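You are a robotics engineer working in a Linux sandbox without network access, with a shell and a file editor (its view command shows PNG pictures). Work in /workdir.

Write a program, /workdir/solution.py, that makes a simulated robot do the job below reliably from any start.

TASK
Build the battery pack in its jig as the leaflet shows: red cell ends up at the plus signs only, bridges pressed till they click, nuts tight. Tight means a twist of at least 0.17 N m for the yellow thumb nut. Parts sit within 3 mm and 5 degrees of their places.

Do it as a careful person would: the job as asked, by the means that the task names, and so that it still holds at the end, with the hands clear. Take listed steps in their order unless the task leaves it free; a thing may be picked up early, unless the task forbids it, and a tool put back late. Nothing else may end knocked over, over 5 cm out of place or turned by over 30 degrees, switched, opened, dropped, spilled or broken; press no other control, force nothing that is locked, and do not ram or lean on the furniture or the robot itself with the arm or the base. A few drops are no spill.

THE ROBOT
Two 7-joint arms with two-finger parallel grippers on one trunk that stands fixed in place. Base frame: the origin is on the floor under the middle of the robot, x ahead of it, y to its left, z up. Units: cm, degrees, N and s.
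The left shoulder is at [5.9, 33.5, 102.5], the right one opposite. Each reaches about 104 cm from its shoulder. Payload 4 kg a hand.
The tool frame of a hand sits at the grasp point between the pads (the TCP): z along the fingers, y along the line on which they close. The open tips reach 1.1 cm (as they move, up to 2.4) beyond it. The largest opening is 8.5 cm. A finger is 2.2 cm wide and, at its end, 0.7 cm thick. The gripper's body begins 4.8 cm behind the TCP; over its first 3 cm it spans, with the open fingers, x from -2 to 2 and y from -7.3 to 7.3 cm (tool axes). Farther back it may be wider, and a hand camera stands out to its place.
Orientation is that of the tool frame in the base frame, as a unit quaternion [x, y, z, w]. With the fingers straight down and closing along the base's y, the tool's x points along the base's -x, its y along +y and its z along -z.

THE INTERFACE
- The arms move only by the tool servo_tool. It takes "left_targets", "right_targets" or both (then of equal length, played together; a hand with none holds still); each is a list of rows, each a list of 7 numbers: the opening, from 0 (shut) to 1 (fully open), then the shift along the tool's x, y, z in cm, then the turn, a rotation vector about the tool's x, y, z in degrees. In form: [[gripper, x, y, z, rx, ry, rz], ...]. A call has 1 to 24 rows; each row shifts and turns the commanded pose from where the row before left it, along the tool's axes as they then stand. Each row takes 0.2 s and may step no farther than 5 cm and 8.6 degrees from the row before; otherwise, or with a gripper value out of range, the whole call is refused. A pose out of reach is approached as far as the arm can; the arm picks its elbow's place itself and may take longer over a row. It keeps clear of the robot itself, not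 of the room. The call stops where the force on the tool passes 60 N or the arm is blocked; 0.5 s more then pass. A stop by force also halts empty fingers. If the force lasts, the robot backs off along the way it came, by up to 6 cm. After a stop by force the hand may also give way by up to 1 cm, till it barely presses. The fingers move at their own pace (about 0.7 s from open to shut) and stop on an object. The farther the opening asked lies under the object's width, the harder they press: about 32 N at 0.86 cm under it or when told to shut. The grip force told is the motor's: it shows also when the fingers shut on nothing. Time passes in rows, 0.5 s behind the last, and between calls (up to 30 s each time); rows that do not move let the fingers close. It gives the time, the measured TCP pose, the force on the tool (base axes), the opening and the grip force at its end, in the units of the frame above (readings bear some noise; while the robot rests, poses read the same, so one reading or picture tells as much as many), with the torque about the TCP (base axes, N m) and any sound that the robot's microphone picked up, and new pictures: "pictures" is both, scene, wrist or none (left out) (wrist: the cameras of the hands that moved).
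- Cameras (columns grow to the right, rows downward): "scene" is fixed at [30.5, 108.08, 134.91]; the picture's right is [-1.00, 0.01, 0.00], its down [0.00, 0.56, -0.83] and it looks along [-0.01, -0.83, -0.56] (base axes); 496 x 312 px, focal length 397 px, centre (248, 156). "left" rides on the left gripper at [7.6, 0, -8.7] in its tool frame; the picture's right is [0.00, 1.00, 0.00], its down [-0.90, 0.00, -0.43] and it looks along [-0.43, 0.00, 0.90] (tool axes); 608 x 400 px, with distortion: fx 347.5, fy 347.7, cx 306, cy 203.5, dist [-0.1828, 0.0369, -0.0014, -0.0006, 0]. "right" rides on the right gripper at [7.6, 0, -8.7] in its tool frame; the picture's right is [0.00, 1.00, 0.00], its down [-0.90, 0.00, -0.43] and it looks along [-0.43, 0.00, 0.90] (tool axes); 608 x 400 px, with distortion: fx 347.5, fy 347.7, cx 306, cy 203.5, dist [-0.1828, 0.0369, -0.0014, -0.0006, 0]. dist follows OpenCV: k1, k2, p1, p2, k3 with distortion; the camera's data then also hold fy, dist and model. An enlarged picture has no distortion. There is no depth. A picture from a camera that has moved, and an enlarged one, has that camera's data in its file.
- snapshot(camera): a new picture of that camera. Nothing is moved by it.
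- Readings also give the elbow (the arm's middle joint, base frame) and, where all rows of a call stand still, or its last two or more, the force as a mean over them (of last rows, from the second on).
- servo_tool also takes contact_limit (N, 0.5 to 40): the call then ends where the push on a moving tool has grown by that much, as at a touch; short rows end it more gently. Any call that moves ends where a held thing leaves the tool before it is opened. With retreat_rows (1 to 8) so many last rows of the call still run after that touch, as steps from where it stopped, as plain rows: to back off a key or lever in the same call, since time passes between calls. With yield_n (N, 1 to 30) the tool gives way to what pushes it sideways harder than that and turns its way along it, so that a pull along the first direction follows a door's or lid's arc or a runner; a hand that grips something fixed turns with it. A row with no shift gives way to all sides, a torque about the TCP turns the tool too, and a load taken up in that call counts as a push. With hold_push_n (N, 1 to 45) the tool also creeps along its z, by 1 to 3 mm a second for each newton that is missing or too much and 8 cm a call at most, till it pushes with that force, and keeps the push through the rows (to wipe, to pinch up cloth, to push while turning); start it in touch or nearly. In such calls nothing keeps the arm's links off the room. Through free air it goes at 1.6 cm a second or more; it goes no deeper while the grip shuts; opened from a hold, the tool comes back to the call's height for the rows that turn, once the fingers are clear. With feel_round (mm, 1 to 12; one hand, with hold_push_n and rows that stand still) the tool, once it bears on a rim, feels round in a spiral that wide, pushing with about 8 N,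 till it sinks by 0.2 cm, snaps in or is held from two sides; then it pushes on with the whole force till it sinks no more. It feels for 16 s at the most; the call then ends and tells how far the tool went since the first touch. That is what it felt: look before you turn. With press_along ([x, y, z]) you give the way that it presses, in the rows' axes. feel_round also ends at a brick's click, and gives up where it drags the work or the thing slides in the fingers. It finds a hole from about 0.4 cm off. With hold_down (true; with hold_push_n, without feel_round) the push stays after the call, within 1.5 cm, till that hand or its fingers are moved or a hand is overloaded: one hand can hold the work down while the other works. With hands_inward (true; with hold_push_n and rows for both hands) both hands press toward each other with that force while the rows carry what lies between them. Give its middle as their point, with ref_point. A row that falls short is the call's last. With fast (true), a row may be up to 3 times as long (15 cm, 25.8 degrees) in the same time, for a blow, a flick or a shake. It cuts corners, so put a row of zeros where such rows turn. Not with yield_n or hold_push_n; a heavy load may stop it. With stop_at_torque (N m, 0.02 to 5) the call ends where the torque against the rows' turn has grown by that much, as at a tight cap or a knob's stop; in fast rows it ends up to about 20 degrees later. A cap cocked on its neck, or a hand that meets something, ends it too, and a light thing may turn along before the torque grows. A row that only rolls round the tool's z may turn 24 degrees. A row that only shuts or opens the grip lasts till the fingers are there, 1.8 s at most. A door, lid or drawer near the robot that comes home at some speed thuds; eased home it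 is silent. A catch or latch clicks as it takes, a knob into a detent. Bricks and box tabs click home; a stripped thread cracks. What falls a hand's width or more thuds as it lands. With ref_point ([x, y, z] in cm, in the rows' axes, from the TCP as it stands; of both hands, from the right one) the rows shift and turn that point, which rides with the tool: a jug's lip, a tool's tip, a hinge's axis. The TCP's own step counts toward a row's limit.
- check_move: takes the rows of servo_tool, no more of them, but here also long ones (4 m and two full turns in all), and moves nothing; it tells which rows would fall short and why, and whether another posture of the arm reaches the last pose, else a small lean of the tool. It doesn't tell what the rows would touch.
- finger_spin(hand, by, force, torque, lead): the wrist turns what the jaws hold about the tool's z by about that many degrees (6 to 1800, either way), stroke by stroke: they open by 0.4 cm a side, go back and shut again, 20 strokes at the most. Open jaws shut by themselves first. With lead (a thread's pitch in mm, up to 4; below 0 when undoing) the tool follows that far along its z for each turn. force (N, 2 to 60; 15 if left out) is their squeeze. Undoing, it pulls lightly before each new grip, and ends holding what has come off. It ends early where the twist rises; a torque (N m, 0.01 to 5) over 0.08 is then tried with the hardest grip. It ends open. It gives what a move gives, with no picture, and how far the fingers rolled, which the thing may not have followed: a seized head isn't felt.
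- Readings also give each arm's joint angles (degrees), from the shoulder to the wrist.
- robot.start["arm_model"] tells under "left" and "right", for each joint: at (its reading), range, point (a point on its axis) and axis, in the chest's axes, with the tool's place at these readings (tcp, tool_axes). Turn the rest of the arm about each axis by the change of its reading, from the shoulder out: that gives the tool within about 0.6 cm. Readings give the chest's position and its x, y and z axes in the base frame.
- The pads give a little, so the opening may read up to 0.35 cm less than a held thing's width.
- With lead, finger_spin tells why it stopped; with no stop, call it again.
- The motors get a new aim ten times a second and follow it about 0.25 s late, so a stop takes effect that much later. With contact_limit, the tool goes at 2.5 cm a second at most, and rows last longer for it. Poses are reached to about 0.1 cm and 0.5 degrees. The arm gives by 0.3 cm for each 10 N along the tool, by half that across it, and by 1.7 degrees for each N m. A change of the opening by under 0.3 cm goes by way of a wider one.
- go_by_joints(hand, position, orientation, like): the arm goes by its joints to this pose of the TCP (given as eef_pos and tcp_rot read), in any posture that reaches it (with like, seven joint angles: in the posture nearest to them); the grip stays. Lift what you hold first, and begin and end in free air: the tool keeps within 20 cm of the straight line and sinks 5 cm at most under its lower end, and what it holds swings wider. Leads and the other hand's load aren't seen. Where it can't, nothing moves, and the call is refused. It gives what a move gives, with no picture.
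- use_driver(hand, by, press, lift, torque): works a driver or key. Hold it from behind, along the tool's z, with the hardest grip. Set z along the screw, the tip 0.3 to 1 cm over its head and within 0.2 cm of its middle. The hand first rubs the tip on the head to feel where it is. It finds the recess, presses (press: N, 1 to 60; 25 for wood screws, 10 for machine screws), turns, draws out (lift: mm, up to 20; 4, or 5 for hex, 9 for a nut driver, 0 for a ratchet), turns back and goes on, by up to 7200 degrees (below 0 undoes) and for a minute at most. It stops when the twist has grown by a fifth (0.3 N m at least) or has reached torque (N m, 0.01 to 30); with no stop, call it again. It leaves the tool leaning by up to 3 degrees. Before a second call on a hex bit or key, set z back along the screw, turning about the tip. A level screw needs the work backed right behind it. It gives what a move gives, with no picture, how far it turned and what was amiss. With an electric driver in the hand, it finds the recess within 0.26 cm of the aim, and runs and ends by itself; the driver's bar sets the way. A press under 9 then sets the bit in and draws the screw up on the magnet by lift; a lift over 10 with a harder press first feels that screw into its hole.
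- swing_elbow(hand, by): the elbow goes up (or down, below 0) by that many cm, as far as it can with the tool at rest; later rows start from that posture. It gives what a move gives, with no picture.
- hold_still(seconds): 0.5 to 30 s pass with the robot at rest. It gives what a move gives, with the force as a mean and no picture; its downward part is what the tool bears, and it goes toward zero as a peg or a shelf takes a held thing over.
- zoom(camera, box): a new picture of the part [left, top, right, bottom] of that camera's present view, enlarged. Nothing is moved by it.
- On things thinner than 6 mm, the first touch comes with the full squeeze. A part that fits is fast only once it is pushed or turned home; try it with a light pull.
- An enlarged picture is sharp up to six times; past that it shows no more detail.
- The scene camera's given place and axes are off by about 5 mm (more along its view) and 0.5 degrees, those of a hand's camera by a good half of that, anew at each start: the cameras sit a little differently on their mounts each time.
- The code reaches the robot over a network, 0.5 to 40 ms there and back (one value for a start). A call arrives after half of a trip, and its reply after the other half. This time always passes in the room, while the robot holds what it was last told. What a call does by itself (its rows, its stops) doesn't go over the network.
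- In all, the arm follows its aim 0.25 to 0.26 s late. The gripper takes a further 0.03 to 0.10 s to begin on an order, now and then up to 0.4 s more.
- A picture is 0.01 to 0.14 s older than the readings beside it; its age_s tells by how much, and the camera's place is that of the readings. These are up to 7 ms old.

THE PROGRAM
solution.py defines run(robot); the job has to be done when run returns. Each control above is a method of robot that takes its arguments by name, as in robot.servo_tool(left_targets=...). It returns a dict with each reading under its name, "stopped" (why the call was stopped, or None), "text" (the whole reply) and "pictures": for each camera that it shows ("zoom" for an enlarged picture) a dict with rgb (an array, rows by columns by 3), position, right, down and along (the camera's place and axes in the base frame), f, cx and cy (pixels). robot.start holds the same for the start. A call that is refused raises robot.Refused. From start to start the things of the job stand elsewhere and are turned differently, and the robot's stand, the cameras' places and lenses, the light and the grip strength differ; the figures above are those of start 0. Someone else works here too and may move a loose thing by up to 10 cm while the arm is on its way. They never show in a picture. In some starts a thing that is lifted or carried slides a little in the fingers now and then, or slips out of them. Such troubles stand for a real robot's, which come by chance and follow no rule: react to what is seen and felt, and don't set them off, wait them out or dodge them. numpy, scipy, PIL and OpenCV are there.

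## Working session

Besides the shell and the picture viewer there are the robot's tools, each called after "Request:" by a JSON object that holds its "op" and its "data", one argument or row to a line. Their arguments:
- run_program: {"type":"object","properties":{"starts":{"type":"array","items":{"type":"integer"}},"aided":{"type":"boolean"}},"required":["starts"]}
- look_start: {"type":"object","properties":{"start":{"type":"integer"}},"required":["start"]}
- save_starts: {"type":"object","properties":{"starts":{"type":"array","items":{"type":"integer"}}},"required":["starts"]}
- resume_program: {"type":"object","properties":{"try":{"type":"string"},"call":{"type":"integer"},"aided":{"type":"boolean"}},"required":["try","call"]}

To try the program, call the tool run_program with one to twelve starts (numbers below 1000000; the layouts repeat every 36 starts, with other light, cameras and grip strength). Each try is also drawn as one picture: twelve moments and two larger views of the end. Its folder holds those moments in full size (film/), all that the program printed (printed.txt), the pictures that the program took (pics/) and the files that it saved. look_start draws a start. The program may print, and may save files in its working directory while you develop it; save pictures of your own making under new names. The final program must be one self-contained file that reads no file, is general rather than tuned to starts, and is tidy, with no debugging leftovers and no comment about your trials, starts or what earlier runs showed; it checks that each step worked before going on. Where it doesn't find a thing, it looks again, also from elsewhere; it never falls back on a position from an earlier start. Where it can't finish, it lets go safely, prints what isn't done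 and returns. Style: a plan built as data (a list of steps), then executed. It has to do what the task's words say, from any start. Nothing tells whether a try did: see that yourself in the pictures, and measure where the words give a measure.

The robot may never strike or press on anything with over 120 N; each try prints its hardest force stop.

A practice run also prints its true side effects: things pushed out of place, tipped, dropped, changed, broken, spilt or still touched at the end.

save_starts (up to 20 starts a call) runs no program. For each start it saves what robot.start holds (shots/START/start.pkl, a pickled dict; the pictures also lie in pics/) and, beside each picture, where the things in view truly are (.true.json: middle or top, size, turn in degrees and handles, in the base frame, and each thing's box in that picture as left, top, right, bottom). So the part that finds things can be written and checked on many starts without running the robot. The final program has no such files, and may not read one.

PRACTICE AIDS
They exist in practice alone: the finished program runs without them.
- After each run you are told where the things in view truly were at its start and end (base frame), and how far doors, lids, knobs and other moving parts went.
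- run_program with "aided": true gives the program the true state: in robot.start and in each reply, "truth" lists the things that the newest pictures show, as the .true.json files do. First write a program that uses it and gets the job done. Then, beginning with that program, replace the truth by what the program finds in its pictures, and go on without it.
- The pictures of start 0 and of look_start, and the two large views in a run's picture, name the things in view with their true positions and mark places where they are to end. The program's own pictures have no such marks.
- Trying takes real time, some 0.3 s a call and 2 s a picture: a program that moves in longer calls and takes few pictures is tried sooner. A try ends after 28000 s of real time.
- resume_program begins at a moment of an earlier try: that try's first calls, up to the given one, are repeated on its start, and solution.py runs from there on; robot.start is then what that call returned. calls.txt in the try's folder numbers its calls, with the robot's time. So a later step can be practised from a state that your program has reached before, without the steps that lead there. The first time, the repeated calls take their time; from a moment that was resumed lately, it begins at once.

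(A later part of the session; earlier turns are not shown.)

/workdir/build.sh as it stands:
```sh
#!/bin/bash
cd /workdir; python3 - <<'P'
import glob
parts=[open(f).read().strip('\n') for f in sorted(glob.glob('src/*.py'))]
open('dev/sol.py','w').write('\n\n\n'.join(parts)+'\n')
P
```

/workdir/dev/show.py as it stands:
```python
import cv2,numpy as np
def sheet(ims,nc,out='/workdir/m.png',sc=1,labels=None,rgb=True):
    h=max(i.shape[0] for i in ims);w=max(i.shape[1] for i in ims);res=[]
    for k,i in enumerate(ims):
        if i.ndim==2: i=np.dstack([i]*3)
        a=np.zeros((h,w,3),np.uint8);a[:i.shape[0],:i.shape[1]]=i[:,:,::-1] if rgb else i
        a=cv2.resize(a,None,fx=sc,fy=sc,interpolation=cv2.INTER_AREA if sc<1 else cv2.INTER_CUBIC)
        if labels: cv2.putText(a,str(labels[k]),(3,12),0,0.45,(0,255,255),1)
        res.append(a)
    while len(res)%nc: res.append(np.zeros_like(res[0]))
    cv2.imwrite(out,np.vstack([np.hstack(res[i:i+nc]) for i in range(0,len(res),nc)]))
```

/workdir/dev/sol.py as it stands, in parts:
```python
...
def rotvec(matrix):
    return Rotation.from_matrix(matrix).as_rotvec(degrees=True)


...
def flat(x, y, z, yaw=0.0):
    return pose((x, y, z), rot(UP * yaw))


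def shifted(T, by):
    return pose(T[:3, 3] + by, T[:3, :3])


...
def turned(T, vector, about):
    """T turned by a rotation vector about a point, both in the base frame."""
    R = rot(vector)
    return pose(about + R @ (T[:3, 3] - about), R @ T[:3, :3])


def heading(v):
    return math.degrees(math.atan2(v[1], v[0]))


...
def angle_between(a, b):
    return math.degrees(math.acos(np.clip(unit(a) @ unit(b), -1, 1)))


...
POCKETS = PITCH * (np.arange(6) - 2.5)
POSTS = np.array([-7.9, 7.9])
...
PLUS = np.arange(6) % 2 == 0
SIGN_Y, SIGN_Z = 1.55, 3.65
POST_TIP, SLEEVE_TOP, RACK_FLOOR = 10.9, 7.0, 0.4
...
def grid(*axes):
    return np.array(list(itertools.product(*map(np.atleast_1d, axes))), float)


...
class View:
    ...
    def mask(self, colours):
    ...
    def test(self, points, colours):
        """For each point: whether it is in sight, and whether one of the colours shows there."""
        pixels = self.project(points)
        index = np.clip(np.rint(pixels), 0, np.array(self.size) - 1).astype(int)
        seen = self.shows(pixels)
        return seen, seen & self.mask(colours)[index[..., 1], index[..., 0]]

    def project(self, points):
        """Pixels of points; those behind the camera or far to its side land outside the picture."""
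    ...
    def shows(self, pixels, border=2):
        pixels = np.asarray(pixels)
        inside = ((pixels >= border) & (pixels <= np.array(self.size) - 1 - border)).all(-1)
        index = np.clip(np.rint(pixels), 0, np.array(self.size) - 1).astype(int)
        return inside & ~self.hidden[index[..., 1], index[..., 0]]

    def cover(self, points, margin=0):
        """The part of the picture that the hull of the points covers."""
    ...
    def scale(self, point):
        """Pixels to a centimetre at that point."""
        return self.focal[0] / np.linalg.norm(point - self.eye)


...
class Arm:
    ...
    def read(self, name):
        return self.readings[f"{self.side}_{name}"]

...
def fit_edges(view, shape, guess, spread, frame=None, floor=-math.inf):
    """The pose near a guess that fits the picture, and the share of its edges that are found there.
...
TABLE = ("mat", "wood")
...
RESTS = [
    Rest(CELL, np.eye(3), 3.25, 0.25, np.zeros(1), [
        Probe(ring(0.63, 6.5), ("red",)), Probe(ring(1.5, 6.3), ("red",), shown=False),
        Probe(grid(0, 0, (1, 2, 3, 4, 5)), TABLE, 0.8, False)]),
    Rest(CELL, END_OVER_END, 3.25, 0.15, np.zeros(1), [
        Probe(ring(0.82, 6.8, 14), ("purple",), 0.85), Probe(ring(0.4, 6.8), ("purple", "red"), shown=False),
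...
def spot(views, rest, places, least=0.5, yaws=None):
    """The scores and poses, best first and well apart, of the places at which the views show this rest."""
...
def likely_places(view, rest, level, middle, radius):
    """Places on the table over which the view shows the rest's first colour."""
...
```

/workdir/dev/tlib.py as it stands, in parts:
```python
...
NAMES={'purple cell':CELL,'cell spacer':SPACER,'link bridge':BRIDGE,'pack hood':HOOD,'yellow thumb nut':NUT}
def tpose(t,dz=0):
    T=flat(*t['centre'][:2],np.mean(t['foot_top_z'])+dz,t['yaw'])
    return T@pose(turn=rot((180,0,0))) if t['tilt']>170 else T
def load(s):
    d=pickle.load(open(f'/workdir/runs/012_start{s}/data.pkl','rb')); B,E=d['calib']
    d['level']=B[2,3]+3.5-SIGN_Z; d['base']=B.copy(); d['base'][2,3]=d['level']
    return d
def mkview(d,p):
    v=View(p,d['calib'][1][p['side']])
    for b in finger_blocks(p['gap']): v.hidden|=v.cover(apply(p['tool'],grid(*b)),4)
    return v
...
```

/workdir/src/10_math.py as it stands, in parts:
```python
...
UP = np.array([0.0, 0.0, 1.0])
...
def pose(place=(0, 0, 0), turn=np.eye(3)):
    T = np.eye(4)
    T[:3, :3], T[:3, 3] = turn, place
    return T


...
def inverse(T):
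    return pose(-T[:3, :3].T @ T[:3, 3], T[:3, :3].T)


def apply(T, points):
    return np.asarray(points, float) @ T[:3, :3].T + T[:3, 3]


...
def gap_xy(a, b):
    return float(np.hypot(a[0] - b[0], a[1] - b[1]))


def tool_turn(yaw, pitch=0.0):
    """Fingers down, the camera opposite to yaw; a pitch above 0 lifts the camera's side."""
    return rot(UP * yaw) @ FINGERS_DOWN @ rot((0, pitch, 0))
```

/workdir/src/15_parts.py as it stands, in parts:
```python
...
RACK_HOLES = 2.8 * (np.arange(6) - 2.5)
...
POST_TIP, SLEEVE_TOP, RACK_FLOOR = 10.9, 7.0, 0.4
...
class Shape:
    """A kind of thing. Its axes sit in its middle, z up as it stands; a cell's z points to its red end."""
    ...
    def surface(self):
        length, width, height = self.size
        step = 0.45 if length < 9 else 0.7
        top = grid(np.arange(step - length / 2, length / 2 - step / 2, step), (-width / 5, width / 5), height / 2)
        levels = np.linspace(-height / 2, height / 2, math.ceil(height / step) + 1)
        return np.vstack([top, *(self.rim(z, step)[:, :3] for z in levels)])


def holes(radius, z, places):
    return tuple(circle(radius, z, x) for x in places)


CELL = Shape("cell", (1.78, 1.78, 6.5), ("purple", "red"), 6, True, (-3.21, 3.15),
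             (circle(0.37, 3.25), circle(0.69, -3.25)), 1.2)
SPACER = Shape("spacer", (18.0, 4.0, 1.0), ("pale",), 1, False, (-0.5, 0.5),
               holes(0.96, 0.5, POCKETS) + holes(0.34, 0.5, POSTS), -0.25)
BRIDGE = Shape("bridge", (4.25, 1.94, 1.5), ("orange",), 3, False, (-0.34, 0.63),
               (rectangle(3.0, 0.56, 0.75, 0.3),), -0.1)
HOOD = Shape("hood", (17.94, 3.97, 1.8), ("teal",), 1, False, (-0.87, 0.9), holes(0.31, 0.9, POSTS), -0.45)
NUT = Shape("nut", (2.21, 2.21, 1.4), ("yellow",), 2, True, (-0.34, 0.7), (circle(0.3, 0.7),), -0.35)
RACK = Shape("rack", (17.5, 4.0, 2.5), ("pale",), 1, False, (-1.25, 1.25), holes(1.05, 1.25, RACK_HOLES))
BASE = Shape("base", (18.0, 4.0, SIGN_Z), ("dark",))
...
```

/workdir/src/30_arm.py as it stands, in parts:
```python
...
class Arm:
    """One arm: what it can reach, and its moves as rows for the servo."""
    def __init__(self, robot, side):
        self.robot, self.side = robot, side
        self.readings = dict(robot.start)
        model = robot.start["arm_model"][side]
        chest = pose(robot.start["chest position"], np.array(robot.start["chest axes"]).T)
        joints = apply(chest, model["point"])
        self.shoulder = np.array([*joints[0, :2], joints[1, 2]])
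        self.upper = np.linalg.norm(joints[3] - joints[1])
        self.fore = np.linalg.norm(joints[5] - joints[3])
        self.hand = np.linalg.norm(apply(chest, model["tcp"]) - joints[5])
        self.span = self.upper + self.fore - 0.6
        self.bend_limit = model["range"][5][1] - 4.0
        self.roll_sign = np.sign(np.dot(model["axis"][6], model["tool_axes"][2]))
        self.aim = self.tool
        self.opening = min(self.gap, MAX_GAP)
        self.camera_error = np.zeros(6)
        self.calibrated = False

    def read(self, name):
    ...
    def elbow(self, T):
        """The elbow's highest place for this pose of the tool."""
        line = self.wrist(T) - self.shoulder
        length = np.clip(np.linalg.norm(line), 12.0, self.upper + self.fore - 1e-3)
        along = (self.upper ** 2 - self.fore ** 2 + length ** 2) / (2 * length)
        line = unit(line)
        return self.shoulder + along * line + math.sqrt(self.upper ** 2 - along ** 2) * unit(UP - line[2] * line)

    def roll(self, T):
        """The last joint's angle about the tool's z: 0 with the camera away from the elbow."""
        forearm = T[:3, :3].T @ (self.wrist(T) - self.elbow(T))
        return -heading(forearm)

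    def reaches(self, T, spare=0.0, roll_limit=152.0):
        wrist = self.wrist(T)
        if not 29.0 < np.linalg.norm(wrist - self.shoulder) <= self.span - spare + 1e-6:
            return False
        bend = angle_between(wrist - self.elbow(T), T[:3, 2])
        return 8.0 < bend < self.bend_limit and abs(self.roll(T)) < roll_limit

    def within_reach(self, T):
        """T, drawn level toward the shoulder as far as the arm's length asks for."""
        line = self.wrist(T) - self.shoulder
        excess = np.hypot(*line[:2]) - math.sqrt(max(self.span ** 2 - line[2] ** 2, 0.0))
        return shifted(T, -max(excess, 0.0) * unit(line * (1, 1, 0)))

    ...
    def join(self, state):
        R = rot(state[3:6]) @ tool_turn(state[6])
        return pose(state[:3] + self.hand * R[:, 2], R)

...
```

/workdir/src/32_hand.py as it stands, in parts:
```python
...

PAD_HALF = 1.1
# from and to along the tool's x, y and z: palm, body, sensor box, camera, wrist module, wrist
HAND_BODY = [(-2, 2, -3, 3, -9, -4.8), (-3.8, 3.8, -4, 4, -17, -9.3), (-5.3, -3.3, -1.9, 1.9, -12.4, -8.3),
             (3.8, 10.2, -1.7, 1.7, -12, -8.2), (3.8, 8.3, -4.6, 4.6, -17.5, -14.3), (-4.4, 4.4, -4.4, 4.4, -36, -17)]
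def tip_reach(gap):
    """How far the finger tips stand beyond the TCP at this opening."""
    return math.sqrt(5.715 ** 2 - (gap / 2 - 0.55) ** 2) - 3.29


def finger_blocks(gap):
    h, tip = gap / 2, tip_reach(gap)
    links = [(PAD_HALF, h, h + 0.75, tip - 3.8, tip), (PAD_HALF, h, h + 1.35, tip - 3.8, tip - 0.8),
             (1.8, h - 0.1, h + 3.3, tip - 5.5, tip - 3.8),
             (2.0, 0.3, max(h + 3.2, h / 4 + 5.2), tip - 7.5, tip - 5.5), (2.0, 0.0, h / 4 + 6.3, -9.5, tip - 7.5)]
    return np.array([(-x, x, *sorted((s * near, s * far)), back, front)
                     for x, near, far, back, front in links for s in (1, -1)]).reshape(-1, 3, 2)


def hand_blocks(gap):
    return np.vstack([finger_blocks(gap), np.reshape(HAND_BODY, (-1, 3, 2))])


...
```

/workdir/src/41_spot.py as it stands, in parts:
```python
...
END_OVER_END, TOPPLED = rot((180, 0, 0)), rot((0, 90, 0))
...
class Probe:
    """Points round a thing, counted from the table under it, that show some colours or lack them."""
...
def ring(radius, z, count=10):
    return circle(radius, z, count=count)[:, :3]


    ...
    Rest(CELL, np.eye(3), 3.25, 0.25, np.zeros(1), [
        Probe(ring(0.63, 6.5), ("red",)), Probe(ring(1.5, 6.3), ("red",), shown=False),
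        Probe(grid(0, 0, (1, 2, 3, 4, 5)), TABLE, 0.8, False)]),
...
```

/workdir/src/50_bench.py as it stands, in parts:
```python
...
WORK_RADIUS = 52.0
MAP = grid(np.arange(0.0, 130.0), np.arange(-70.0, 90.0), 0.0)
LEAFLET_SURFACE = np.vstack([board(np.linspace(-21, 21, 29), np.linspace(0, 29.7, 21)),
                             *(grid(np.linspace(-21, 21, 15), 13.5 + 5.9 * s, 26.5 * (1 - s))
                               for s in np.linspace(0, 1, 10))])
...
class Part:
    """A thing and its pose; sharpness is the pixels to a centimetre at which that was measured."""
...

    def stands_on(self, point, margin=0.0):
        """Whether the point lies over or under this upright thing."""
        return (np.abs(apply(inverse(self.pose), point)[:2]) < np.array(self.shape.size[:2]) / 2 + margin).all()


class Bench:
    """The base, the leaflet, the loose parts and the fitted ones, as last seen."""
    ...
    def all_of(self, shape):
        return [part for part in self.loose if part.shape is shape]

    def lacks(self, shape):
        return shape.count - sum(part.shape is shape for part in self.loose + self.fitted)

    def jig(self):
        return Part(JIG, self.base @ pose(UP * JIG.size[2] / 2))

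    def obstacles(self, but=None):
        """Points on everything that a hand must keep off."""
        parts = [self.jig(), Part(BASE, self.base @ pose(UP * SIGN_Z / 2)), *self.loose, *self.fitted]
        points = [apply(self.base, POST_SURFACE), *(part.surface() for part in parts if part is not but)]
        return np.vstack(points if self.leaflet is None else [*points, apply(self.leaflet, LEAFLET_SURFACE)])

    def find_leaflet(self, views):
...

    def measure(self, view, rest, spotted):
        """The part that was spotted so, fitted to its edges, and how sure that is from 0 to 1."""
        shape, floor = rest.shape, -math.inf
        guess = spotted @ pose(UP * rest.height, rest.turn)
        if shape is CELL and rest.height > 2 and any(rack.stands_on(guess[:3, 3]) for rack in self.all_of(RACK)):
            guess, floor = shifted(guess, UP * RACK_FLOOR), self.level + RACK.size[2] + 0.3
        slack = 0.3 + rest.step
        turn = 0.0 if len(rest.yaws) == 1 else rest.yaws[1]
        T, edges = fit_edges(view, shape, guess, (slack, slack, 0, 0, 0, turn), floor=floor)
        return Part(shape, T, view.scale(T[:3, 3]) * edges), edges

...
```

View /workdir/m.png

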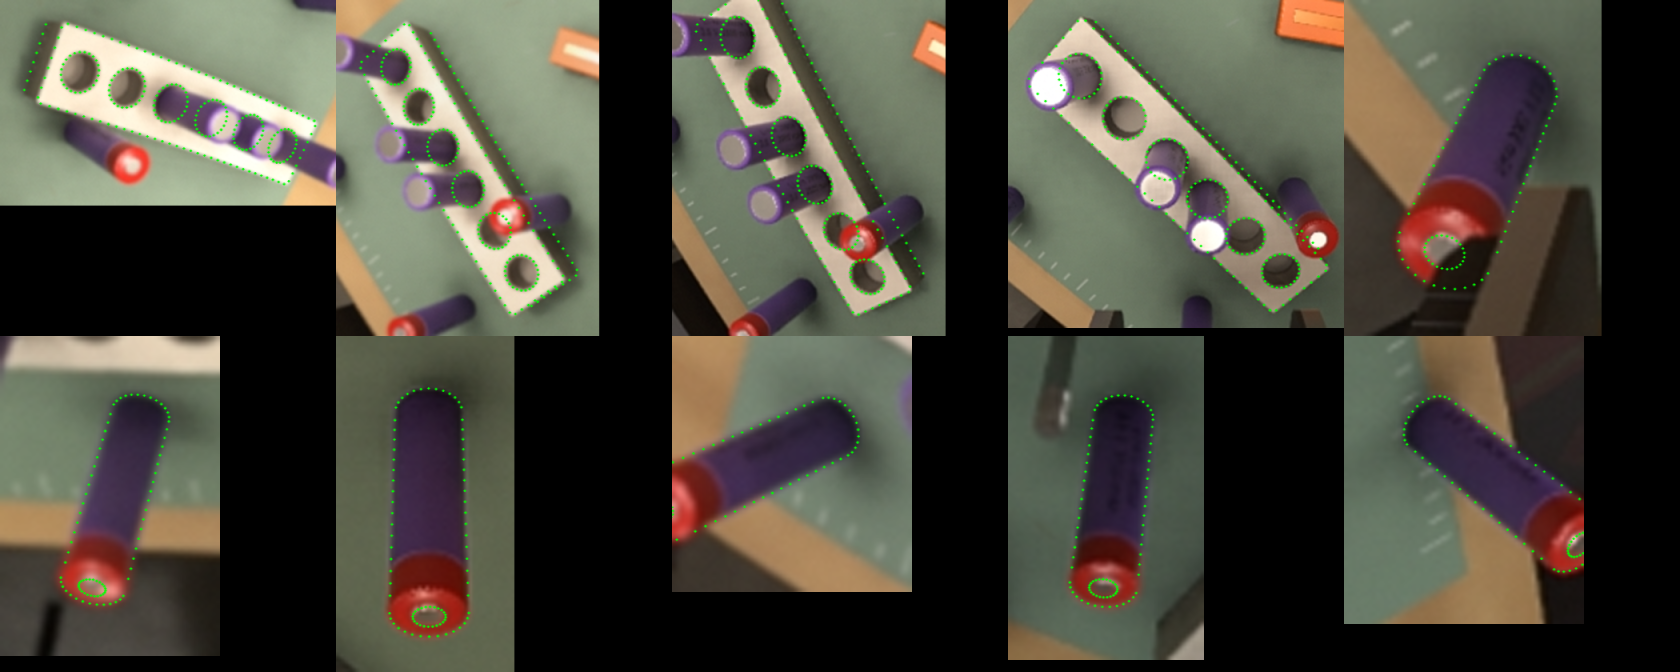

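```bash
cd /workdir; python3 - <<'E'
s=open('/workdir/src/15_parts.py').read()
s=s.replace('''RACK = Shape("rack", (17.5, 4.0, 2.5), ("pale",), 1, False, (-1.25, 1.25), holes(1.05, 1.25, RACK_HOLES))''','''RACK = Shape("rack", (17.4, 4.0, 2.0), ("pale",), 1, False, (-1.0, 1.0), holes(1.02, 1.0, RACK_HOLES))''')
open('/workdir/src/15_parts.py','w').write(s)
s=open('/workdir/src/50_bench.py').read()
a=s.index('    def measure(')
s=s[:a]+'''    def measure(self, view, shape, guess, slack):
        """The part near a guess, fitted to its edges, and the share of them that is found."""
        floor = -math.inf
        if shape is CELL and upright(guess):
            racked = any(rack.stands_on(guess[:3, 3]) for rack in self.all_of(RACK))
            guess = pose((*guess[:2, 3], self.level + CELL.size[2] / 2 + RACK_FLOOR * racked), guess[:3, :3])
            floor = self.level + RACK.size[2] + 0.3 if racked else floor
        turn = 0.0 if shape.round and upright(guess) else math.degrees(2 * slack / max(shape.size))
        T, edges = fit_edges(view, shape, guess, (slack, slack, 0, 0, 0, turn), floor=floor)
        return Part(shape, T, view.scale(T[:3, 3]) * edges * view.shows(view.project(apply(T, shape.surface))).mean()), edges

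    def sightings(self, view, shapes):
        """The loose parts of these shapes in a picture; no two of them claim the same pixels."""
        candidates = [(1.0, *self.measure(view, part.shape, part.pose, max(0.4, 3 / part.sharpness)))
                      for part in self.loose if part.shape in shapes and part.in_view(view) > 0.4]
        for rest in (rest for rest in RESTS if rest.shape in shapes):
            places = likely_places(view, rest, self.level, self.base[:3, 3], WORK_RADIUS)
            for score, spotted in spot([view], rest, places)[:3 * rest.shape.count]:
                part, edges = self.measure(view, rest.shape, spotted @ pose(UP * rest.height, rest.turn), 0.6)
                if part.in_view(view) > 0.93 and not self.jig().stands_on(part.place):
                    candidates.append((0.8 + 0.2 * score, part, edges))
        found, claimed = [], np.zeros_like(view.hidden)
        for _, part, edges in sorted(candidates, key=lambda c: -c[0] * c[2]):
            covered = view.cover(part.surface()) & ~view.hidden
            if edges > 0.65 and view.mask(part.shape.colours)[covered].mean() > 0.33 and claimed[covered].mean() < 0.6:
                found.append(part)
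                claimed |= covered
        return found

    def vanished(self, view, part):
        """Whether the picture shows the bare table where the part should be."""
        seen, bare = view.test(part.place + 0.7 * (part.surface() - part.place), TABLE)
        return view.scale(part.place) > 6 and seen.mean() > 0.6 and bare.sum() > 0.65 * seen.sum()

    def observe(self, view):
        """Bring the loose parts up to date with a picture. Gives those that it shows."""
        if self.leaflet is not None:
            view.hidden |= view.cover(apply(self.leaflet, LEAFLET_SURFACE))
        self.mat_seen |= view.test(MAP + UP * self.level, ("mat",))[1]
        shown = []
        for alike in ((RACK, SPACER), (HOOD,), (CELL,), (BRIDGE,), (NUT,)):
            wanted = [shape for shape in alike if sum(part.shape is shape for part in self.fitted) < shape.count]
            for new in self.sightings(view, wanted):
                rivals = [part for part in self.loose if part.shape in alike and part not in shown
                          and new.overlaps(part)]
                known = next((part for part in rivals if part.shape is new.shape), None)
                if known is None:
                    self.loose.append(new)
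                elif new.sharpness > 0.8 * known.sharpness or gap_xy(known.place, new.place) > 6 / new.sharpness:
                    known.pose, known.sharpness = new.pose, new.sharpness
                self.loose = [part for part in self.loose if part is known or part not in rivals]
                shown.append(known or new)
        self.loose = [part for part in self.loose if part in shown or not self.vanished(view, part)]
        return shown
'''
s=s.replace('''    def stands_on(self''','''    def in_view(self, view):
        return view.shows(view.project(self.surface())).mean()

    def overlaps(self, other):
        inner = apply(inverse(self.pose), other.place + 0.6 * (other.surface() - other.place))
        return (np.abs(inner) < np.array(self.shape.size) / 2).all(1).any()

    def stands_on(self''')
s=s.replace('''        return Part(shape, T, view.scale(T[:3, 3]) * edges * view.shows(view.project(apply(T, shape.surface))).mean()), edges
''','''        return Part(shape, T, view.scale(T[:3, 3]) * edges * Part(shape, T).in_view(view)), edges
''')
open('/workdir/src/50_bench.py','w').write(s)
s=open('/workdir/src/10_math.py').read()
s=s.replace('''def tool_turn(''','''def upright(T):
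    """Whether its z points up or down rather than sideways."""
    return abs(T[2, 2]) > 0.7


def tool_turn(''')
open('/workdir/src/10_math.py','w').write(s)
E
./build.sh; cat > /tmp/a.py <<'E'
import sys; sys.path.insert(0,'/workdir/dev')
from tlib import *
for s in (0,5,7,12):
    d=load(s); b=Bench(d['base']); print(s)
    b.find_leaflet([mkview(d,p) for p in d['pics'] if p['tag'] in('base','over')]); last=None
    for i,p in enumerate(d['pics']):
        if p['tag'] in('basez','park'): continue
        t0=time.time(); sh=b.observe(mkview(d,p)); bad=[]
        for part in sh:
            ts=[t for t in d['truth'] if NAMES.get(t['name']) is part.shape]
            if not ts: continue
            t=min(ts,key=lambda t:gap_xy(t['centre'],part.place)); e=gap_xy(t['centre'],part.place)
            if e>0.35 or abs(tpose(t)[2,2]-part.pose[2,2])>.5: bad.append((part.shape.name,part.place,round(e,2),round(part.pose[2,2]),round(float(part.sharpness),1)))
        l=[b.lacks(x) for x in (RACK,SPACER,HOOD,CELL,BRIDGE,NUT)]
        if bad or time.time()-t0>1.0 or l!=last: print('  ',i,p['tag'],len(sh),round(time.time()-t0,2),bad,l)
        last=l
    print('  end',[ (apply(inverse(b.base),r.place),round(r.sharpness)) for r in b.all_of(RACK)],[round(min(gap_xy(t['centre'],p.place) for t in d['truth']),2) for p in b.loose if p.shape is not RACK])
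E
python3 /tmp/a.py
```

```text
0
   0 over 3 0.12 [] [1, 1, 0, 6, 3, 0]
   2 over 10 0.36 [] [0, 1, 0, 3, 0, 0]
   4 base 10 0.47 [] [0, 1, 0, 1, 1, 0]
   6 base 5 0.27 [] [0, 1, 0, 1, 2, 0]
   8 base 9 0.35 [] [0, 1, 0, 0, 2, 0]
   10 base 7 0.37 [('bridge', array([45.33, 55.61, 75.16]), 0.61, 1, 5.1)] [0, 1, 0, 0, 2, 0]
   14 cell spacer 4 0.29 [] [0, 0, 0, 0, 2, 0]
   20 base 7 0.43 [] [0, 0, 0, 0, 1, 0]
   22 base 7 0.25 [] [0, 0, 0, 0, 0, 0]
  end [(array([-15.48, -13.07,   1.  ]), 11)] [0.09, 0.1, 0.12, 0.11, 0.09, 0.03, 0.07, 0.05, 0.03, 0.09, 0.08, 0.01, 0.05]
5
   0 over 8 0.39 [('cell', array([61.32, 16.96, 75.06]), 2.61, 0, 4.5), ('cell', array([70.75,  7.81, 75.06]), 2.57, 0, 4.4)] [0, 0, 0, 3, 3, 0]
   2 over 10 0.46 [('cell', array([65.4 , 13.3 , 75.06]), 0.64, 0, 4.1), ('nut', array([ 55.63, -20.02,  74.86]), 0.39, 1, 4.8)] [0, 0, 0, 2, 2, 0]
   4 base 11 0.47 [('cell', array([72.08, 18.93, 77.81]), 0.36, -1, 8.0)] [0, 0, 0, 1, 1, 0]
   8 base 11 0.41 [] [0, 0, 0, 0, 1, 0]
   18 base 10 0.43 [('cell', array([66.08, 13.05, 77.81]), 0.37, -1, 9.1)] [0, 0, 0, 0, 1, 0]
   33 link bridge 5 0.36 [] [0, 0, 0, 0, 0, 0]
  end [(array([-15.43, -13.14,   1.  ]), 8)] [0.02, 0.1, 0.14, 0.06, 0.16, 0.1, 0.07, 0.05, 0.07, 0.07, 0.09, 0.03, 0.08]
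7
   0 over 12 0.38 [] [0, 0, 0, 2, 0, 0]
   2 over 11 0.49 [('bridge', array([68.53, 22.97, 75.11]), 0.36, 1, 5.2)] [0, 0, 0, 2, 0, 0]
   8 base 12 0.39 [] [0, 0, 0, 0, 0, 0]
  end [(array([-15.43, -13.02,   1.  ]), 10)] [0.06, 0.09, 0.13, 0.11, 0.1, 0.24, 0.04, 0.13, 0.1, 0.07, 0.11, 0.17, 0.24]
12
   0 over 12 0.42 [('cell', array([60.43, 29.76, 75.13]), 2.12, 0, 3.8), ('bridge', array([75.18, 17.01, 74.98]), 2.09, 1, 3.2)] [0, 0, 0, 1, 1, 0]
   2 over 13 0.5 [('cell', array([61.3 , 29.65, 75.13]), 2.58, 0, 4.0)] [0, 0, 0, 0, 1, 0]
   4 base 11 0.53 [] [0, 0, 0, -1, 0, 0]
   8 base 10 0.48 [] [0, 0, 0, 0, 0, 0]
  end [(array([-15.42, -13.02,   1.  ]), 9)] [0.1, 0.03, 0.05, 0.02, 0.06, 0.04, 0.03, 0.09, 0.09, 0.08, 0.01, 0.03, 0.11]
```

```bash
cd /workdir; python3 - <<'E'
s=open('/workdir/src/50_bench.py').read()
s=s.replace('''        seen, bare = view.test(part.place + 0.7 * (part.surface() - part.place), TABLE)
        return view.scale(part.place) > 6 and seen.mean() > 0.6 and bare.sum() > 0.65 * seen.sum()
''','''        inner = part.place + 0.7 * (part.surface() - part.place)
        (seen, bare), (_, own) = view.test(inner, TABLE), view.test(inner, part.shape.colours)
        return view.scale(part.place) > 6 and seen.mean() > 0.6 and (bare.sum() - 3 * own.sum()) > 0.65 * seen.sum()
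''')
open('/workdir/src/50_bench.py','w').write(s)
s=open('/workdir/src/41_spot.py').read()
s=s.replace('Probe(ring(0.63, 6.5), ("red",)),','Probe(ring(0.63, 6.5), ("red",), 0.8),')
open('/workdir/src/41_spot.py','w').write(s)
s=open('/workdir/src/32_hand.py').read()
a=s.index('def hand_blocks')
s=s[:a]+'''def block_distances(T, blocks, points, level):
    """How far each block, given in the axes of T, is from the nearest point, and how far from the table."""
    middles, halves = blocks.mean(2), (blocks[..., 1] - blocks[..., 0]) / 2
    local = apply(inverse(T), points)
    local = local[((local > blocks[..., 0].min(0) - FAR) & (local < blocks[..., 1].max(0) + FAR)).all(1)]
    beyond = np.abs(local[:, None] - middles) - halves
    distances = np.linalg.norm(beyond.clip(0), axis=2) + beyond.max(2, initial=-math.inf).clip(None, 0)
    return distances.min(0, initial=FAR), apply(T, middles)[:, 2] - halves @ np.abs(T[2, :3]) - level


class Room:
    """The free room on the bench, for a hand and what it holds."""

    def __init__(self, bench, but=None):
        self.points, self.level = bench.obstacles(but), bench.level
        self.tall = self.points[self.points[:, 2] > self.level + POST_TIP + 1]

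    def round_hand(self, T, gap):
        return block_distances(T, np.vstack([finger_blocks(gap), np.reshape(HAND_BODY, (-1, 3, 2))]),
                               self.points, self.level)

    def round_part(self, shape, T):
        block = np.array(shape.size)[None, :, None] * (-0.5, 0.5)
        return float(np.min(block_distances(T, block, self.points, self.level)))

    def round_forearm(self, arm, T):
        wrist = arm.wrist(T)
        line, points = arm.elbow(T) - wrist, self.tall - wrist
        along = np.clip(points @ line / (line @ line), 0, 1)
        return np.linalg.norm(points - along[:, None] * line, axis=1).min(initial=math.inf) - FOREARM_RADIUS

    def on_the_way(self, arm, T, gap):
        """The least room round the hand, the forearm and the load at this pose."""
        least = min(np.min(self.round_hand(T, gap)), self.round_forearm(arm, T))
        return min(least, self.round_part(arm.load.shape, T @ arm.load.pose)) if arm.load else least
'''
s=s.replace("PAD_HALF = 1.1\n","PAD_HALF, FOREARM_RADIUS, FAR = 1.1, 5.5, 3.0\n")
open('/workdir/src/32_hand.py','w').write(s)
s=open('/workdir/src/30_arm.py').read()
s=s.replace('''        self.calibrated = False
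''','''        self.mat_colour = None
        self.load = None
        self.park = pose((28, math.copysign(56, self.shoulder[1]), 114), tool_turn(math.copysign(70, self.shoulder[1])))
''')
open('/workdir/src/30_arm.py','w').write(s)
E
cat > src/60_choose.py <<'E'

# ---------------------------------------------------------------- choosing a hand and a grip

PITCHES = (0, 7, -7, 14, -14, 22, -22, 30, -30, 38, -38, 45, -45, 52, -52, 58)
OPEN_BY, RELEASE_BY = 1.3, 0.9


@dataclass
class Seat:
    """Where a part is to sit, and from how far above it is guided in."""
    pose: np.ndarray
    depth: float


@dataclass
class Transfer:
    """A way to bring a part to a seat: the grip is the tool's pose in the part's axes."""
    cost: float
    arm: Arm
    part: Part
    seat: Seat
    take: np.ndarray
    grip: np.ndarray
    width: float
    gap: float


def spins(shape):
    return [flat(0, 0, 0, yaw) for yaw in (range(0, 360, 15) if shape.round else (0, 180))]


def grip_from_above(shape, seat, pitch, lengthwise=False):
    """The tool's pose in the part's axes that holds it from above once it sits, and the width so held."""
    R, width = tool_turn(90 * lengthwise, pitch), shape.size[not lengthwise]
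    tip = R[:, 2] * (1, 1, 0) + UP * (shape.grip_z + PAD_HALF * abs(R[2, 0]))
    return pose(turn=np.eye(3) if seat.pose[2, 2] > 0 else END_OVER_END) @ pose(tip - tip_reach(width) * R[:, 2], R), width


def backed_off(T, by):
    return T @ pose((0, 0, -by))


class Chooser:
    """Weighs the ways of taking and putting parts by reach, lean and room."""

    def __init__(self, bench, arms):
        self.bench, self.arms = bench, arms
        self.shunned = []
        self.margin = 1.0

    def effort(self, arm, room, T, gap, lift):
        """What it costs to work at this pose and to rise straight from it; infinite if that can't be done."""
        top = shifted(T, UP * lift)
        if abs(T[2, 1]) > 0.2 or T[2, 2] > -0.4 or not (arm.reaches(T) and arm.reaches(top)):
            return math.inf
        if any(gap_xy(arm.wrist(T), other.park[:3, 3]) < 22 for other in self.arms if other is not arm):
            return math.inf
        things, table = room.round_hand(T, gap)
        things = np.minimum.reduce([things, room.round_hand(backed_off(T, 3), gap)[0], room.round_hand(top, gap)[0]])
        if min(things[:4].min() / 0.15, things[4:].min() / 0.5, table[4:].min() / 0.5,
               room.round_forearm(arm, T) / 1.5) < self.margin:
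            return math.inf
        failures = sum(side == arm.side and gap_xy(old[:3, 3], T[:3, 3]) < 3
                       and np.linalg.norm(rotvec(old[:3, :3].T @ T[:3, :3])) < 25 for side, old in self.shunned)
        return (angle_between(T[:3, 2], -UP) / 8 + 2 * ((1 - things / 1.5).clip(0) ** 2).sum() + 4 * failures
                + max(abs(arm.roll(T)) - 105, 0) / 25
                + max(np.linalg.norm(arm.wrist(top) - arm.shoulder) - arm.span + 3, 0) / 3)

    def best_take(self, arm, room, part, grip, width):
        """The cheapest way to get this grip on a loose part: cost, tool pose, true grip and opening."""
        best = math.inf, None, None, None
        lift = 2.5 if part.shape is CELL else 2.0
        for skew in (0, 12, -12, 24, -24) if part.shape is BRIDGE else (0,):
            gap = width + OPEN_BY + 2.4 * abs(math.sin(math.radians(skew)))
            for spin in spins(part.shape):
                lying = turned(part.pose, UP * skew, part.place) @ spin
                T = lying @ grip
                sunk = max(0.22 - block_distances(T, finger_blocks(width)[:2], room.tall, room.level)[1].min(), 0)
                T = shifted(T, UP * sunk)
                cost = abs(skew) / 5 + sunk + 0.5 * arm.way_to(T)
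                if cost < best[0] and sunk < (0.95 if part.shape is CELL else 0.3):
                    cost += self.effort(arm, room, T, gap, lift)
                    best = min(best, (cost, T, inverse(lying) @ T, gap), key=lambda way: way[0])
        return best

    def best_put(self, arm, room, shape, seat, grip, width, start):
        """The cheapest way to seat a part held so: cost and the part's pose."""
        ways = [(self.effort(arm, room, T @ grip, width + RELEASE_BY, seat.depth + 1.0)
                 + 0.5 * arm.way_to(T @ grip, start), T) for T in (seat.pose @ spin for spin in spins(shape))]
        return min(ways, key=lambda way: way[0])

    def direct(self, part, seat, lengthwise=False, but=None):
        """The best transfer of a part to a seat in one go, or None."""
        best, room = None, Room(self.bench, but or part)
        for pitch, arm in itertools.product(PITCHES, self.arms):
            if best and best.cost < abs(pitch) / 8 * (2 if upright(part.pose) else 1):
                break
            grip, width = grip_from_above(part.shape, seat, pitch, lengthwise)
            cost, take, grip, gap = self.best_take(arm, room, part, grip, width)
            if cost < (best.cost if best else math.inf):
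                cost += self.best_put(arm, room, part.shape, seat, grip, width, take)[0]
                if cost < (best.cost if best else math.inf):
                    best = Transfer(cost, arm, part, seat, take, grip, width, gap)
        return best

    def rests_for(self, part, turn, near):
        """Free seats on which a part can wait, the nearest first: in the rack for a cell, else on the mat."""
        bench, shape = self.bench, part.shape
        room = Room(bench, part)
        if shape is CELL:
            seats = [Seat(rack.pose @ pose((x, 0, RACK_FLOOR + (CELL.size[2] - RACK.size[2]) / 2), turn), RACK.size[2])
                     for rack in bench.all_of(RACK) for x in RACK_HOLES]
            return [seat for seat in seats
                    if all(other is part or gap_xy(other.place, seat.pose[:3, 3]) > 1.5 for other in bench.all_of(CELL))]
        places = MAP[bench.mat_seen & (MAP[:, :2] % 3 == 0).all(1)] + UP * (bench.level + shape.size[2] / 2)
        places = [place for place in places if gap_xy(place, bench.base[:3, 3]) < 30 and any(
            gap_xy(place, arm.shoulder) < arm.span - 4 for arm in self.arms)]
        seats = []
        for place in sorted(places, key=lambda place: gap_xy(place, near)):
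            for yaw in (0,) if shape.round else range(0, 180, 30):
                T = flat(*place, yaw) @ pose(turn=turn)
                if room.round_part(shape, T, table=False) > 2.0 and bench.on_mat(apply(T, 1.2 * shape.surface)):
                    seats.append(Seat(T, 0.5))
            if len(seats) > 60:
                break
        return seats

    def by_way_of_a_rest(self, part, seat):
        """The first leg of the best transfer that sets the part down once on its way, or None."""
        found = []
        for rest in self.rests_for(part, np.eye(3) if seat.pose[2, 2] > 0 else END_OVER_END, part.place):
            second = self.direct(Part(part.shape, rest.pose), seat, but=part)
            for lengthwise in (False, True) if part.shape is BRIDGE else (False,):
                first = second and self.direct(part, rest, lengthwise)
                if first:
                    first.cost += second.cost + 3 + lengthwise
                    found.append(first)
            if len(found) > 5:
                break
        return min(found, key=lambda transfer: transfer.cost, default=None)

    def transfer(self, parts, seat):
        """The best next transfer for one of these parts, or None. Tight ways count only if no others do."""
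        for self.margin in (1.0, 0.3):
            found = [self.direct(part, seat) for part in parts]
            if not any(way and way.cost < 14 for way in found):
                found += [self.by_way_of_a_rest(part, seat) for part in parts]
            if any(found):
                return min(filter(None, found), key=lambda transfer: transfer.cost)
        return None
E
python3 - <<'E'
s=open('/workdir/src/32_hand.py').read()
s=s.replace('''    def round_part(self, shape, T):
        block = np.array(shape.size)[None, :, None] * (-0.5, 0.5)
        return float(np.min(block_distances(T, block, self.points, self.level)))
''','''    def round_part(self, shape, T, table=True):
        block = np.array(shape.size)[None, :, None] * (-0.5, 0.5)
        return float(np.min(block_distances(T, block, self.points, self.level)[:1 + table]))
''')
open('/workdir/src/32_hand.py','w').write(s)
s=open('/workdir/src/30_arm.py').read()
s=s.replace('''    def within_reach(self, T):''','''    def way_to(self, T, start=None):
        """A rough measure of the way between two poses: 1 for half a metre, or for a third of a turn."""
        start = self.aim if start is None else start
        return gap_xy(T[:3, 3], start[:3, 3]) / 50 + abs(self.roll(T) - self.roll(start)) / 120

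    def within_reach(self, T):''')
open('/workdir/src/30_arm.py','w').write(s)
s=open('/workdir/src/50_bench.py').read()
s=s.replace('''    def jig(self):''','''    def on_mat(self, points):
        index = np.rint(points[:, :2] - MAP[0, :2]).astype(int)
        return self.mat_seen.reshape(MAP_SIZE)[tuple(index.clip(0, np.array(MAP_SIZE) - 1).T)].all()

    def jig(self):''')
s=s.replace("MAP = grid(np.arange(0.0, 130.0), np.arange(-70.0, 90.0), 0.0)","MAP_SIZE = 130, 180\nMAP = grid(np.arange(MAP_SIZE[0]), np.arange(MAP_SIZE[1]) - 90, 0)")
open('/workdir/src/50_bench.py','w').write(s)
E
cat > src/90_plan.py <<'E'

# ---------------------------------------------------------------- the plan, as the leaflet gives it

@dataclass
class Step:
    """One part to fit: where along the base, how high its foot ends, and at what height it is first guided."""
    words: str
    shape: Shape
    x: float
    foot: float
    entry: float
    red_up: bool = True

    def seat(self, base):
        turn = np.eye(3) if self.red_up else END_OVER_END
        return Seat(base @ pose((self.x, 0, self.foot + self.shape.size[2] / 2), turn), self.entry - self.foot)


PLAN = [
    *(Step(f"cell, red end up, at plus sign {n}", CELL, x, 1.1, SIGN_Z) for n, x in enumerate(POCKETS[PLUS], 1)),
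    *(Step(f"cell, red end down, at minus sign {n}", CELL, x, 1.1, SIGN_Z, red_up=False)
      for n, x in enumerate(POCKETS[~PLUS], 1)),
    Step("spacer over the cells", SPACER, 0.0, SLEEVE_TOP, POST_TIP),
    *(Step(f"bridge {n} clicked in", BRIDGE, x, 7.65, 8.4) for n, x in enumerate(POCKETS.reshape(3, 2).mean(1), 1)),
    Step("hood over the bridges", HOOD, 0.0, 8.0, POST_TIP),
    *(Step(f"thumb nut {n} tight", NUT, x, 10.4, POST_TIP) for n, x in enumerate(POSTS, 1)),
]
E
./build.sh; cat > dev/plantest.py <<'E'
import sys; sys.path.insert(0,'/workdir/dev')
from tlib import *
import truth
class R: pass
def world(s):
    r=R(); r.start=truth.start(s); arms=[Arm(r,x) for x in('left','right')]
    for a in arms: a.aim=a.park
    T=truth.things(s); bt=[t for t in T if t['name']=='pack base'][0]
    b=Bench(flat(*bt['centre'][:2],74.2,bt['yaw']))
    b.loose=[Part(RACK,b.base@flat(-15.5,-13,1),10)]+[Part(NAMES[t['name']],tpose(t),10) for t in T if t['name'] in NAMES]
    lf=[t for t in T if t['name']=='leaflet']
    b.leaflet=flat(*lf[0]['centre'][:2],74.2,lf[0]['yaw'])@flat(0,-9.65,0) if lf else b.base@flat(2,16,0)
    loc=apply(inverse(b.base),MAP); b.mat_seen=(np.abs(loc[:,0])<24)&(np.abs(loc[:,1])<24)
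    return b,arms
if __name__=='__main__':
  for s in map(int,sys.argv[1:]):
    b,arms=world(s); c=Chooser(b,arms); out=[]; t0=time.time()
    for st in PLAN:
        seat=st.seat(b.base)
        for leg in range(3):
            parts=[p for p in b.all_of(st.shape) if p.pose[2,2]*seat.pose[2,2]>0]
            if not parts: out.append('?'); break
            t=c.transfer(parts,seat)
            if not t: out.append('**NONE '+st.shape.name+str([p.place[:2] for p in parts])); break
            P=c.best_put(t.arm,Room(b,t.part),st.shape,t.seat,t.grip,t.width,t.take)[1]
            t.part.pose=P; t.arm.aim=P@t.grip
            lean=round(angle_between(t.take[:3,2],-UP))
            out.append(f"{st.shape.name[0]}{t.arm.side[0].upper()}{lean or ''}{'' if t.seat is seat else '>'}{'len' if t.width>4.1 else ''}{'!' if c.margin<1 else ''}"+(f'({t.cost:.0f})' if t.cost>9 else ''))
            if t.seat is seat: b.loose.remove(t.part); b.fitted.append(t.part); break
    print(s,round(time.time()-t0),' '.join(out),flush=True)
E
(python3 dev/plantest.py $(seq 0 2 34) > /tmp/p0 2>&1 & python3 dev/plantest.py $(seq 1 2 35) > /tmp/p1 2>&1; wait); cat /tmp/p0 /tmp/p1 | sort -n
```

```text
0 4 cL7 cL7 cL14 cL cL cL7 sL14 bL bL bL hL nL nL
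1 8 cR7 cL cL cR7 cL cL7 sR bL14 bL14(10) bL38(17) hR nR7 nR
2 42 cR7 cR cR cR cR cR7 sR bR bR bR>len bR **NONE hood[array([ 53.8, -27.4])] nR nR
3 5 cL7 cL cL cL cL cL7 sL bL bL14 bL14 hL nL nR
4 7 cR7 cL cL cR7 cL cL7 sR bR22(9) bL22(10) bL38(19) hR nR7 nR
5 39 cR7 cL cL cR7 cL cL7 sR bR14 bR38(13) **NONE bridge[array([97.5,  1.5])] hR nR7 nR
6 14 cL7 cL cL cL cL cL7 sL bL7 bL7 bL38(14) hL nR nR
7 5 cL7 cL cL cL cL cL7 sL bL bL bL hR nR nR
8 35 cR7 cR7 cR14 cR14 cR14 cL>(11) cR7 sR bR30(11) bL38>(23) bR bR58>(31) bR hR nR7 nR
9 4 cL7 cL7 cL7 cL cL cL7 sR14 bL bL bL hL nL nL
10 4 cL7 cL cL14 cL cL cL7 sL7 bL bL bL hL nL nL
11 5 cL7 cL cL cL cL cL7 sL bL bL bL hL nL nR
12 6 cL7 cL cL cL cL cL7 sL bL bR7 bL22>len(13) bL hR nL nR
13 14 cL7 cL cL cL cL cL7 sL bR7 bL14 bL30>len(21) bL hL nL nR
14 6 cR7 cR cR cR cR cL7 sR bR bL bR14 hR nR nR
15 8 cR7 cR cR cR cR cR7 sR bR bL bR hL nR nR
16 7 cL7 cL cL cL cL cL7 sL bL bL14 bR30(12) hL nL nR
17 6 cL7 cL cL cL cL cL7 sL bL bL bL14 hL nL nL
18 33 cL7 cL cL cL cL cL7 sL bL bL bL30(12) **NONE hood[array([53. , -2.6])] nL nR
19 11 cL7 cL cL cL cL cL7 sL bL bL14 bR30(15) hL nR nR
20 19 cL7 cL cL cL cL cL7 sL bL bL>len(10) bL bL22>len(14) bL hL14 nL nR
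21 4 cL7 cL cL14 cL cL cL7 sL bL bL bL22(10) hL nL nL
22 7 cL7 cL cL cL cL cL7 sL bL bR14 bL22>len(14) bL hL nL nR
23 6 cL7 cL cL cL cL cL7 sL bL bL14 bL38(14) hR nL nR
24 6 cL7 cL cL cL cL cL7 sL bL bR30(12) bL22>len(14) bL hR nL nR
25 69 cL7 cL cL cL cL cL7 sL bL7 bL38>len(20) bL **NONE bridge[array([94.1,  5.5])] hL nL7 nR
26 6 cL7 cL cL cL cL cL7 sL bL bL bL hL nR nR
27 5 cL7 cL cL cL cL cL7 sL bL bL bR hR nR nR
28 13 cL7 cL cL cL cL cL7 sL bL bL22(12) bL38>len(18) bL hL nL nR
29 7 cR7 cR cL cR cL cL7 sR bL bR30(14) bL30>len(17) bL hR nR nR
30 5 cL7 cL cL cL cL cL7 sL bL bL bL22(10) hL7 nL nR
31 6 cL7 cL cL22 cL cL cL7 sL bL bL7 bL30(11) hL nL7 nR
32 7 cL7 cL cL cL cL cL7 sL bL bL7 bL22>len(14) bL hL7 nL nL
33 8 cL7 cL cL cL cL cL7 sL bL bL22>len(14) bL bL30>len(16) bL hR7 nL nR
34 6 cL7 cL cL cL cL cL7 sL bL bR bL7 hL nR nL
35 7 cL7 cL cL cL cL cL7 sL bL bR22(10) bL22>len(14) bL hL nL nR
```

```bash
cd /workdir
sed -i 's/(2.0, 0.3, max(h + 3.2/(2.0, 0.8, max(h + 3.2/' src/32_hand.py; ./build.sh; cat > /tmp/a.py <<'E'
import sys; sys.path.insert(0,'/workdir/dev')
from plantest import *
for s,sh,at in((2,HOOD,(53.8,-27.4)),(18,HOOD,(53,-2.6)),(5,BRIDGE,(97.5,1.5)),(25,BRIDGE,(94.1,5.5))):
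    b,arms=world(s); p=min(b.all_of(sh),key=lambda p:gap_xy(p.place,at)); b.loose=[q for q in b.loose if q is p or q.shape in(RACK,NUT,HOOD)]
    room=Room(b,p); seat=[st for st in PLAN if st.shape is sh][0].seat(b.base)
    print(s,'yaw',round(heading(p.pose[:3,0])),'part room',room.round_part(sh,p.pose,False),'base',b.base[:2,3],[q.place[:2] for q in b.all_of(NUT)], 'in leaflet frame',apply(inverse(b.leaflet),p.place),[round(heading(p.place-a.shoulder)) for a in arms])
    for a in arms:
      for lw in ((0,1) if sh is BRIDGE else (0,)):
        for pitch in ((0,) if sh is HOOD else (45,52,58,-52)):
            g,w=grip_from_above(sh,seat,pitch,bool(lw))
            for sp in spins(sh):
                T=p.pose@sp@g; d=np.linalg.norm(a.wrist(T)-a.shoulder)
                if d>76: continue
                th,tb=room.round_hand(T,w+1.3)
                print('  ',a.side,lw,pitch,round(d,1),a.reaches(T),round(a.roll(T)),round(angle_between(a.wrist(T)-a.elbow(T),T[:3,2])),th.min().round(2),th.argmin(),tb[4:].min().round(2),round(room.round_forearm(a,T),1))
E
python3 /tmp/a.py
```

```text
2 yaw -178 part room 1.4257252939891736 base [ 50.5 -13.5] [array([ 49.9, -35.9]), array([ 59.3, -13.7])] in leaflet frame [ 17.78 -12.67   0.9 ] [-52, 7]
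   right 0 0 48.4 True 5 37 -0.57 3 4.46 21.1
   right 0 0 48.4 False -175 37 -0.57 2 4.46 21.1
18 yaw -138 part room 0.4918480409719017 base [65.1  0.7] [array([ 61.6, -13.8]), array([ 53.9, -17.3])] in leaflet frame [  8.89 -22.22   0.9 ] [-37, 33]
   left 0 0 59.2 True -79 52 -0.54 2 4.46 29.6
   left 0 0 59.2 True 101 52 -0.54 3 4.46 29.6
   right 0 0 56.2 True -9 48 -0.54 2 4.46 29.6
   right 0 0 56.2 False 171 48 -0.54 3 4.46 29.6
5 yaw -144 part room 3.0 base [65.1 -6.4] [array([ 52.3, -14.6]), array([ 55.9, -20.3])] in leaflet frame [-26.9    4.02   0.65] [-19, 21]
   right 0 52 73.8 False -35 38 -1.59 8 2.39 6.0
   right 0 58 72.3 True -62 23 -1.73 10 2.02 5.1
   right 0 -52 73.8 False 145 38 -1.59 9 -0.09 6.0
25 yaw -44 part room -0.1768553115802689 base [68.6  4.2] [array([ 60.3, -14.7]), array([70. , -5.8])] in leaflet frame [-20.95   1.11   0.75] [-17, 24]
   left 0 45 72.6 True 54 44 -0.02 2 2.9 25.3
   left 0 52 70.7 True 75 34 -0.02 2 2.49 26.6
   left 0 58 69.5 True 96 32 -0.03 2 2.12 27.7
   left 0 -52 70.7 True -105 34 -0.02 3 0.01 26.6
   right 1 45 75.7 False -40 49 -1.62 8 3.0 4.5
   right 1 52 73.6 False -47 43 -1.25 11 2.58 3.1
   right 1 58 72.3 True -73 30 -1.85 8 2.19 1.8
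   right 1 -52 73.6 False 133 43 -1.51 13 -0.12 3.1
```

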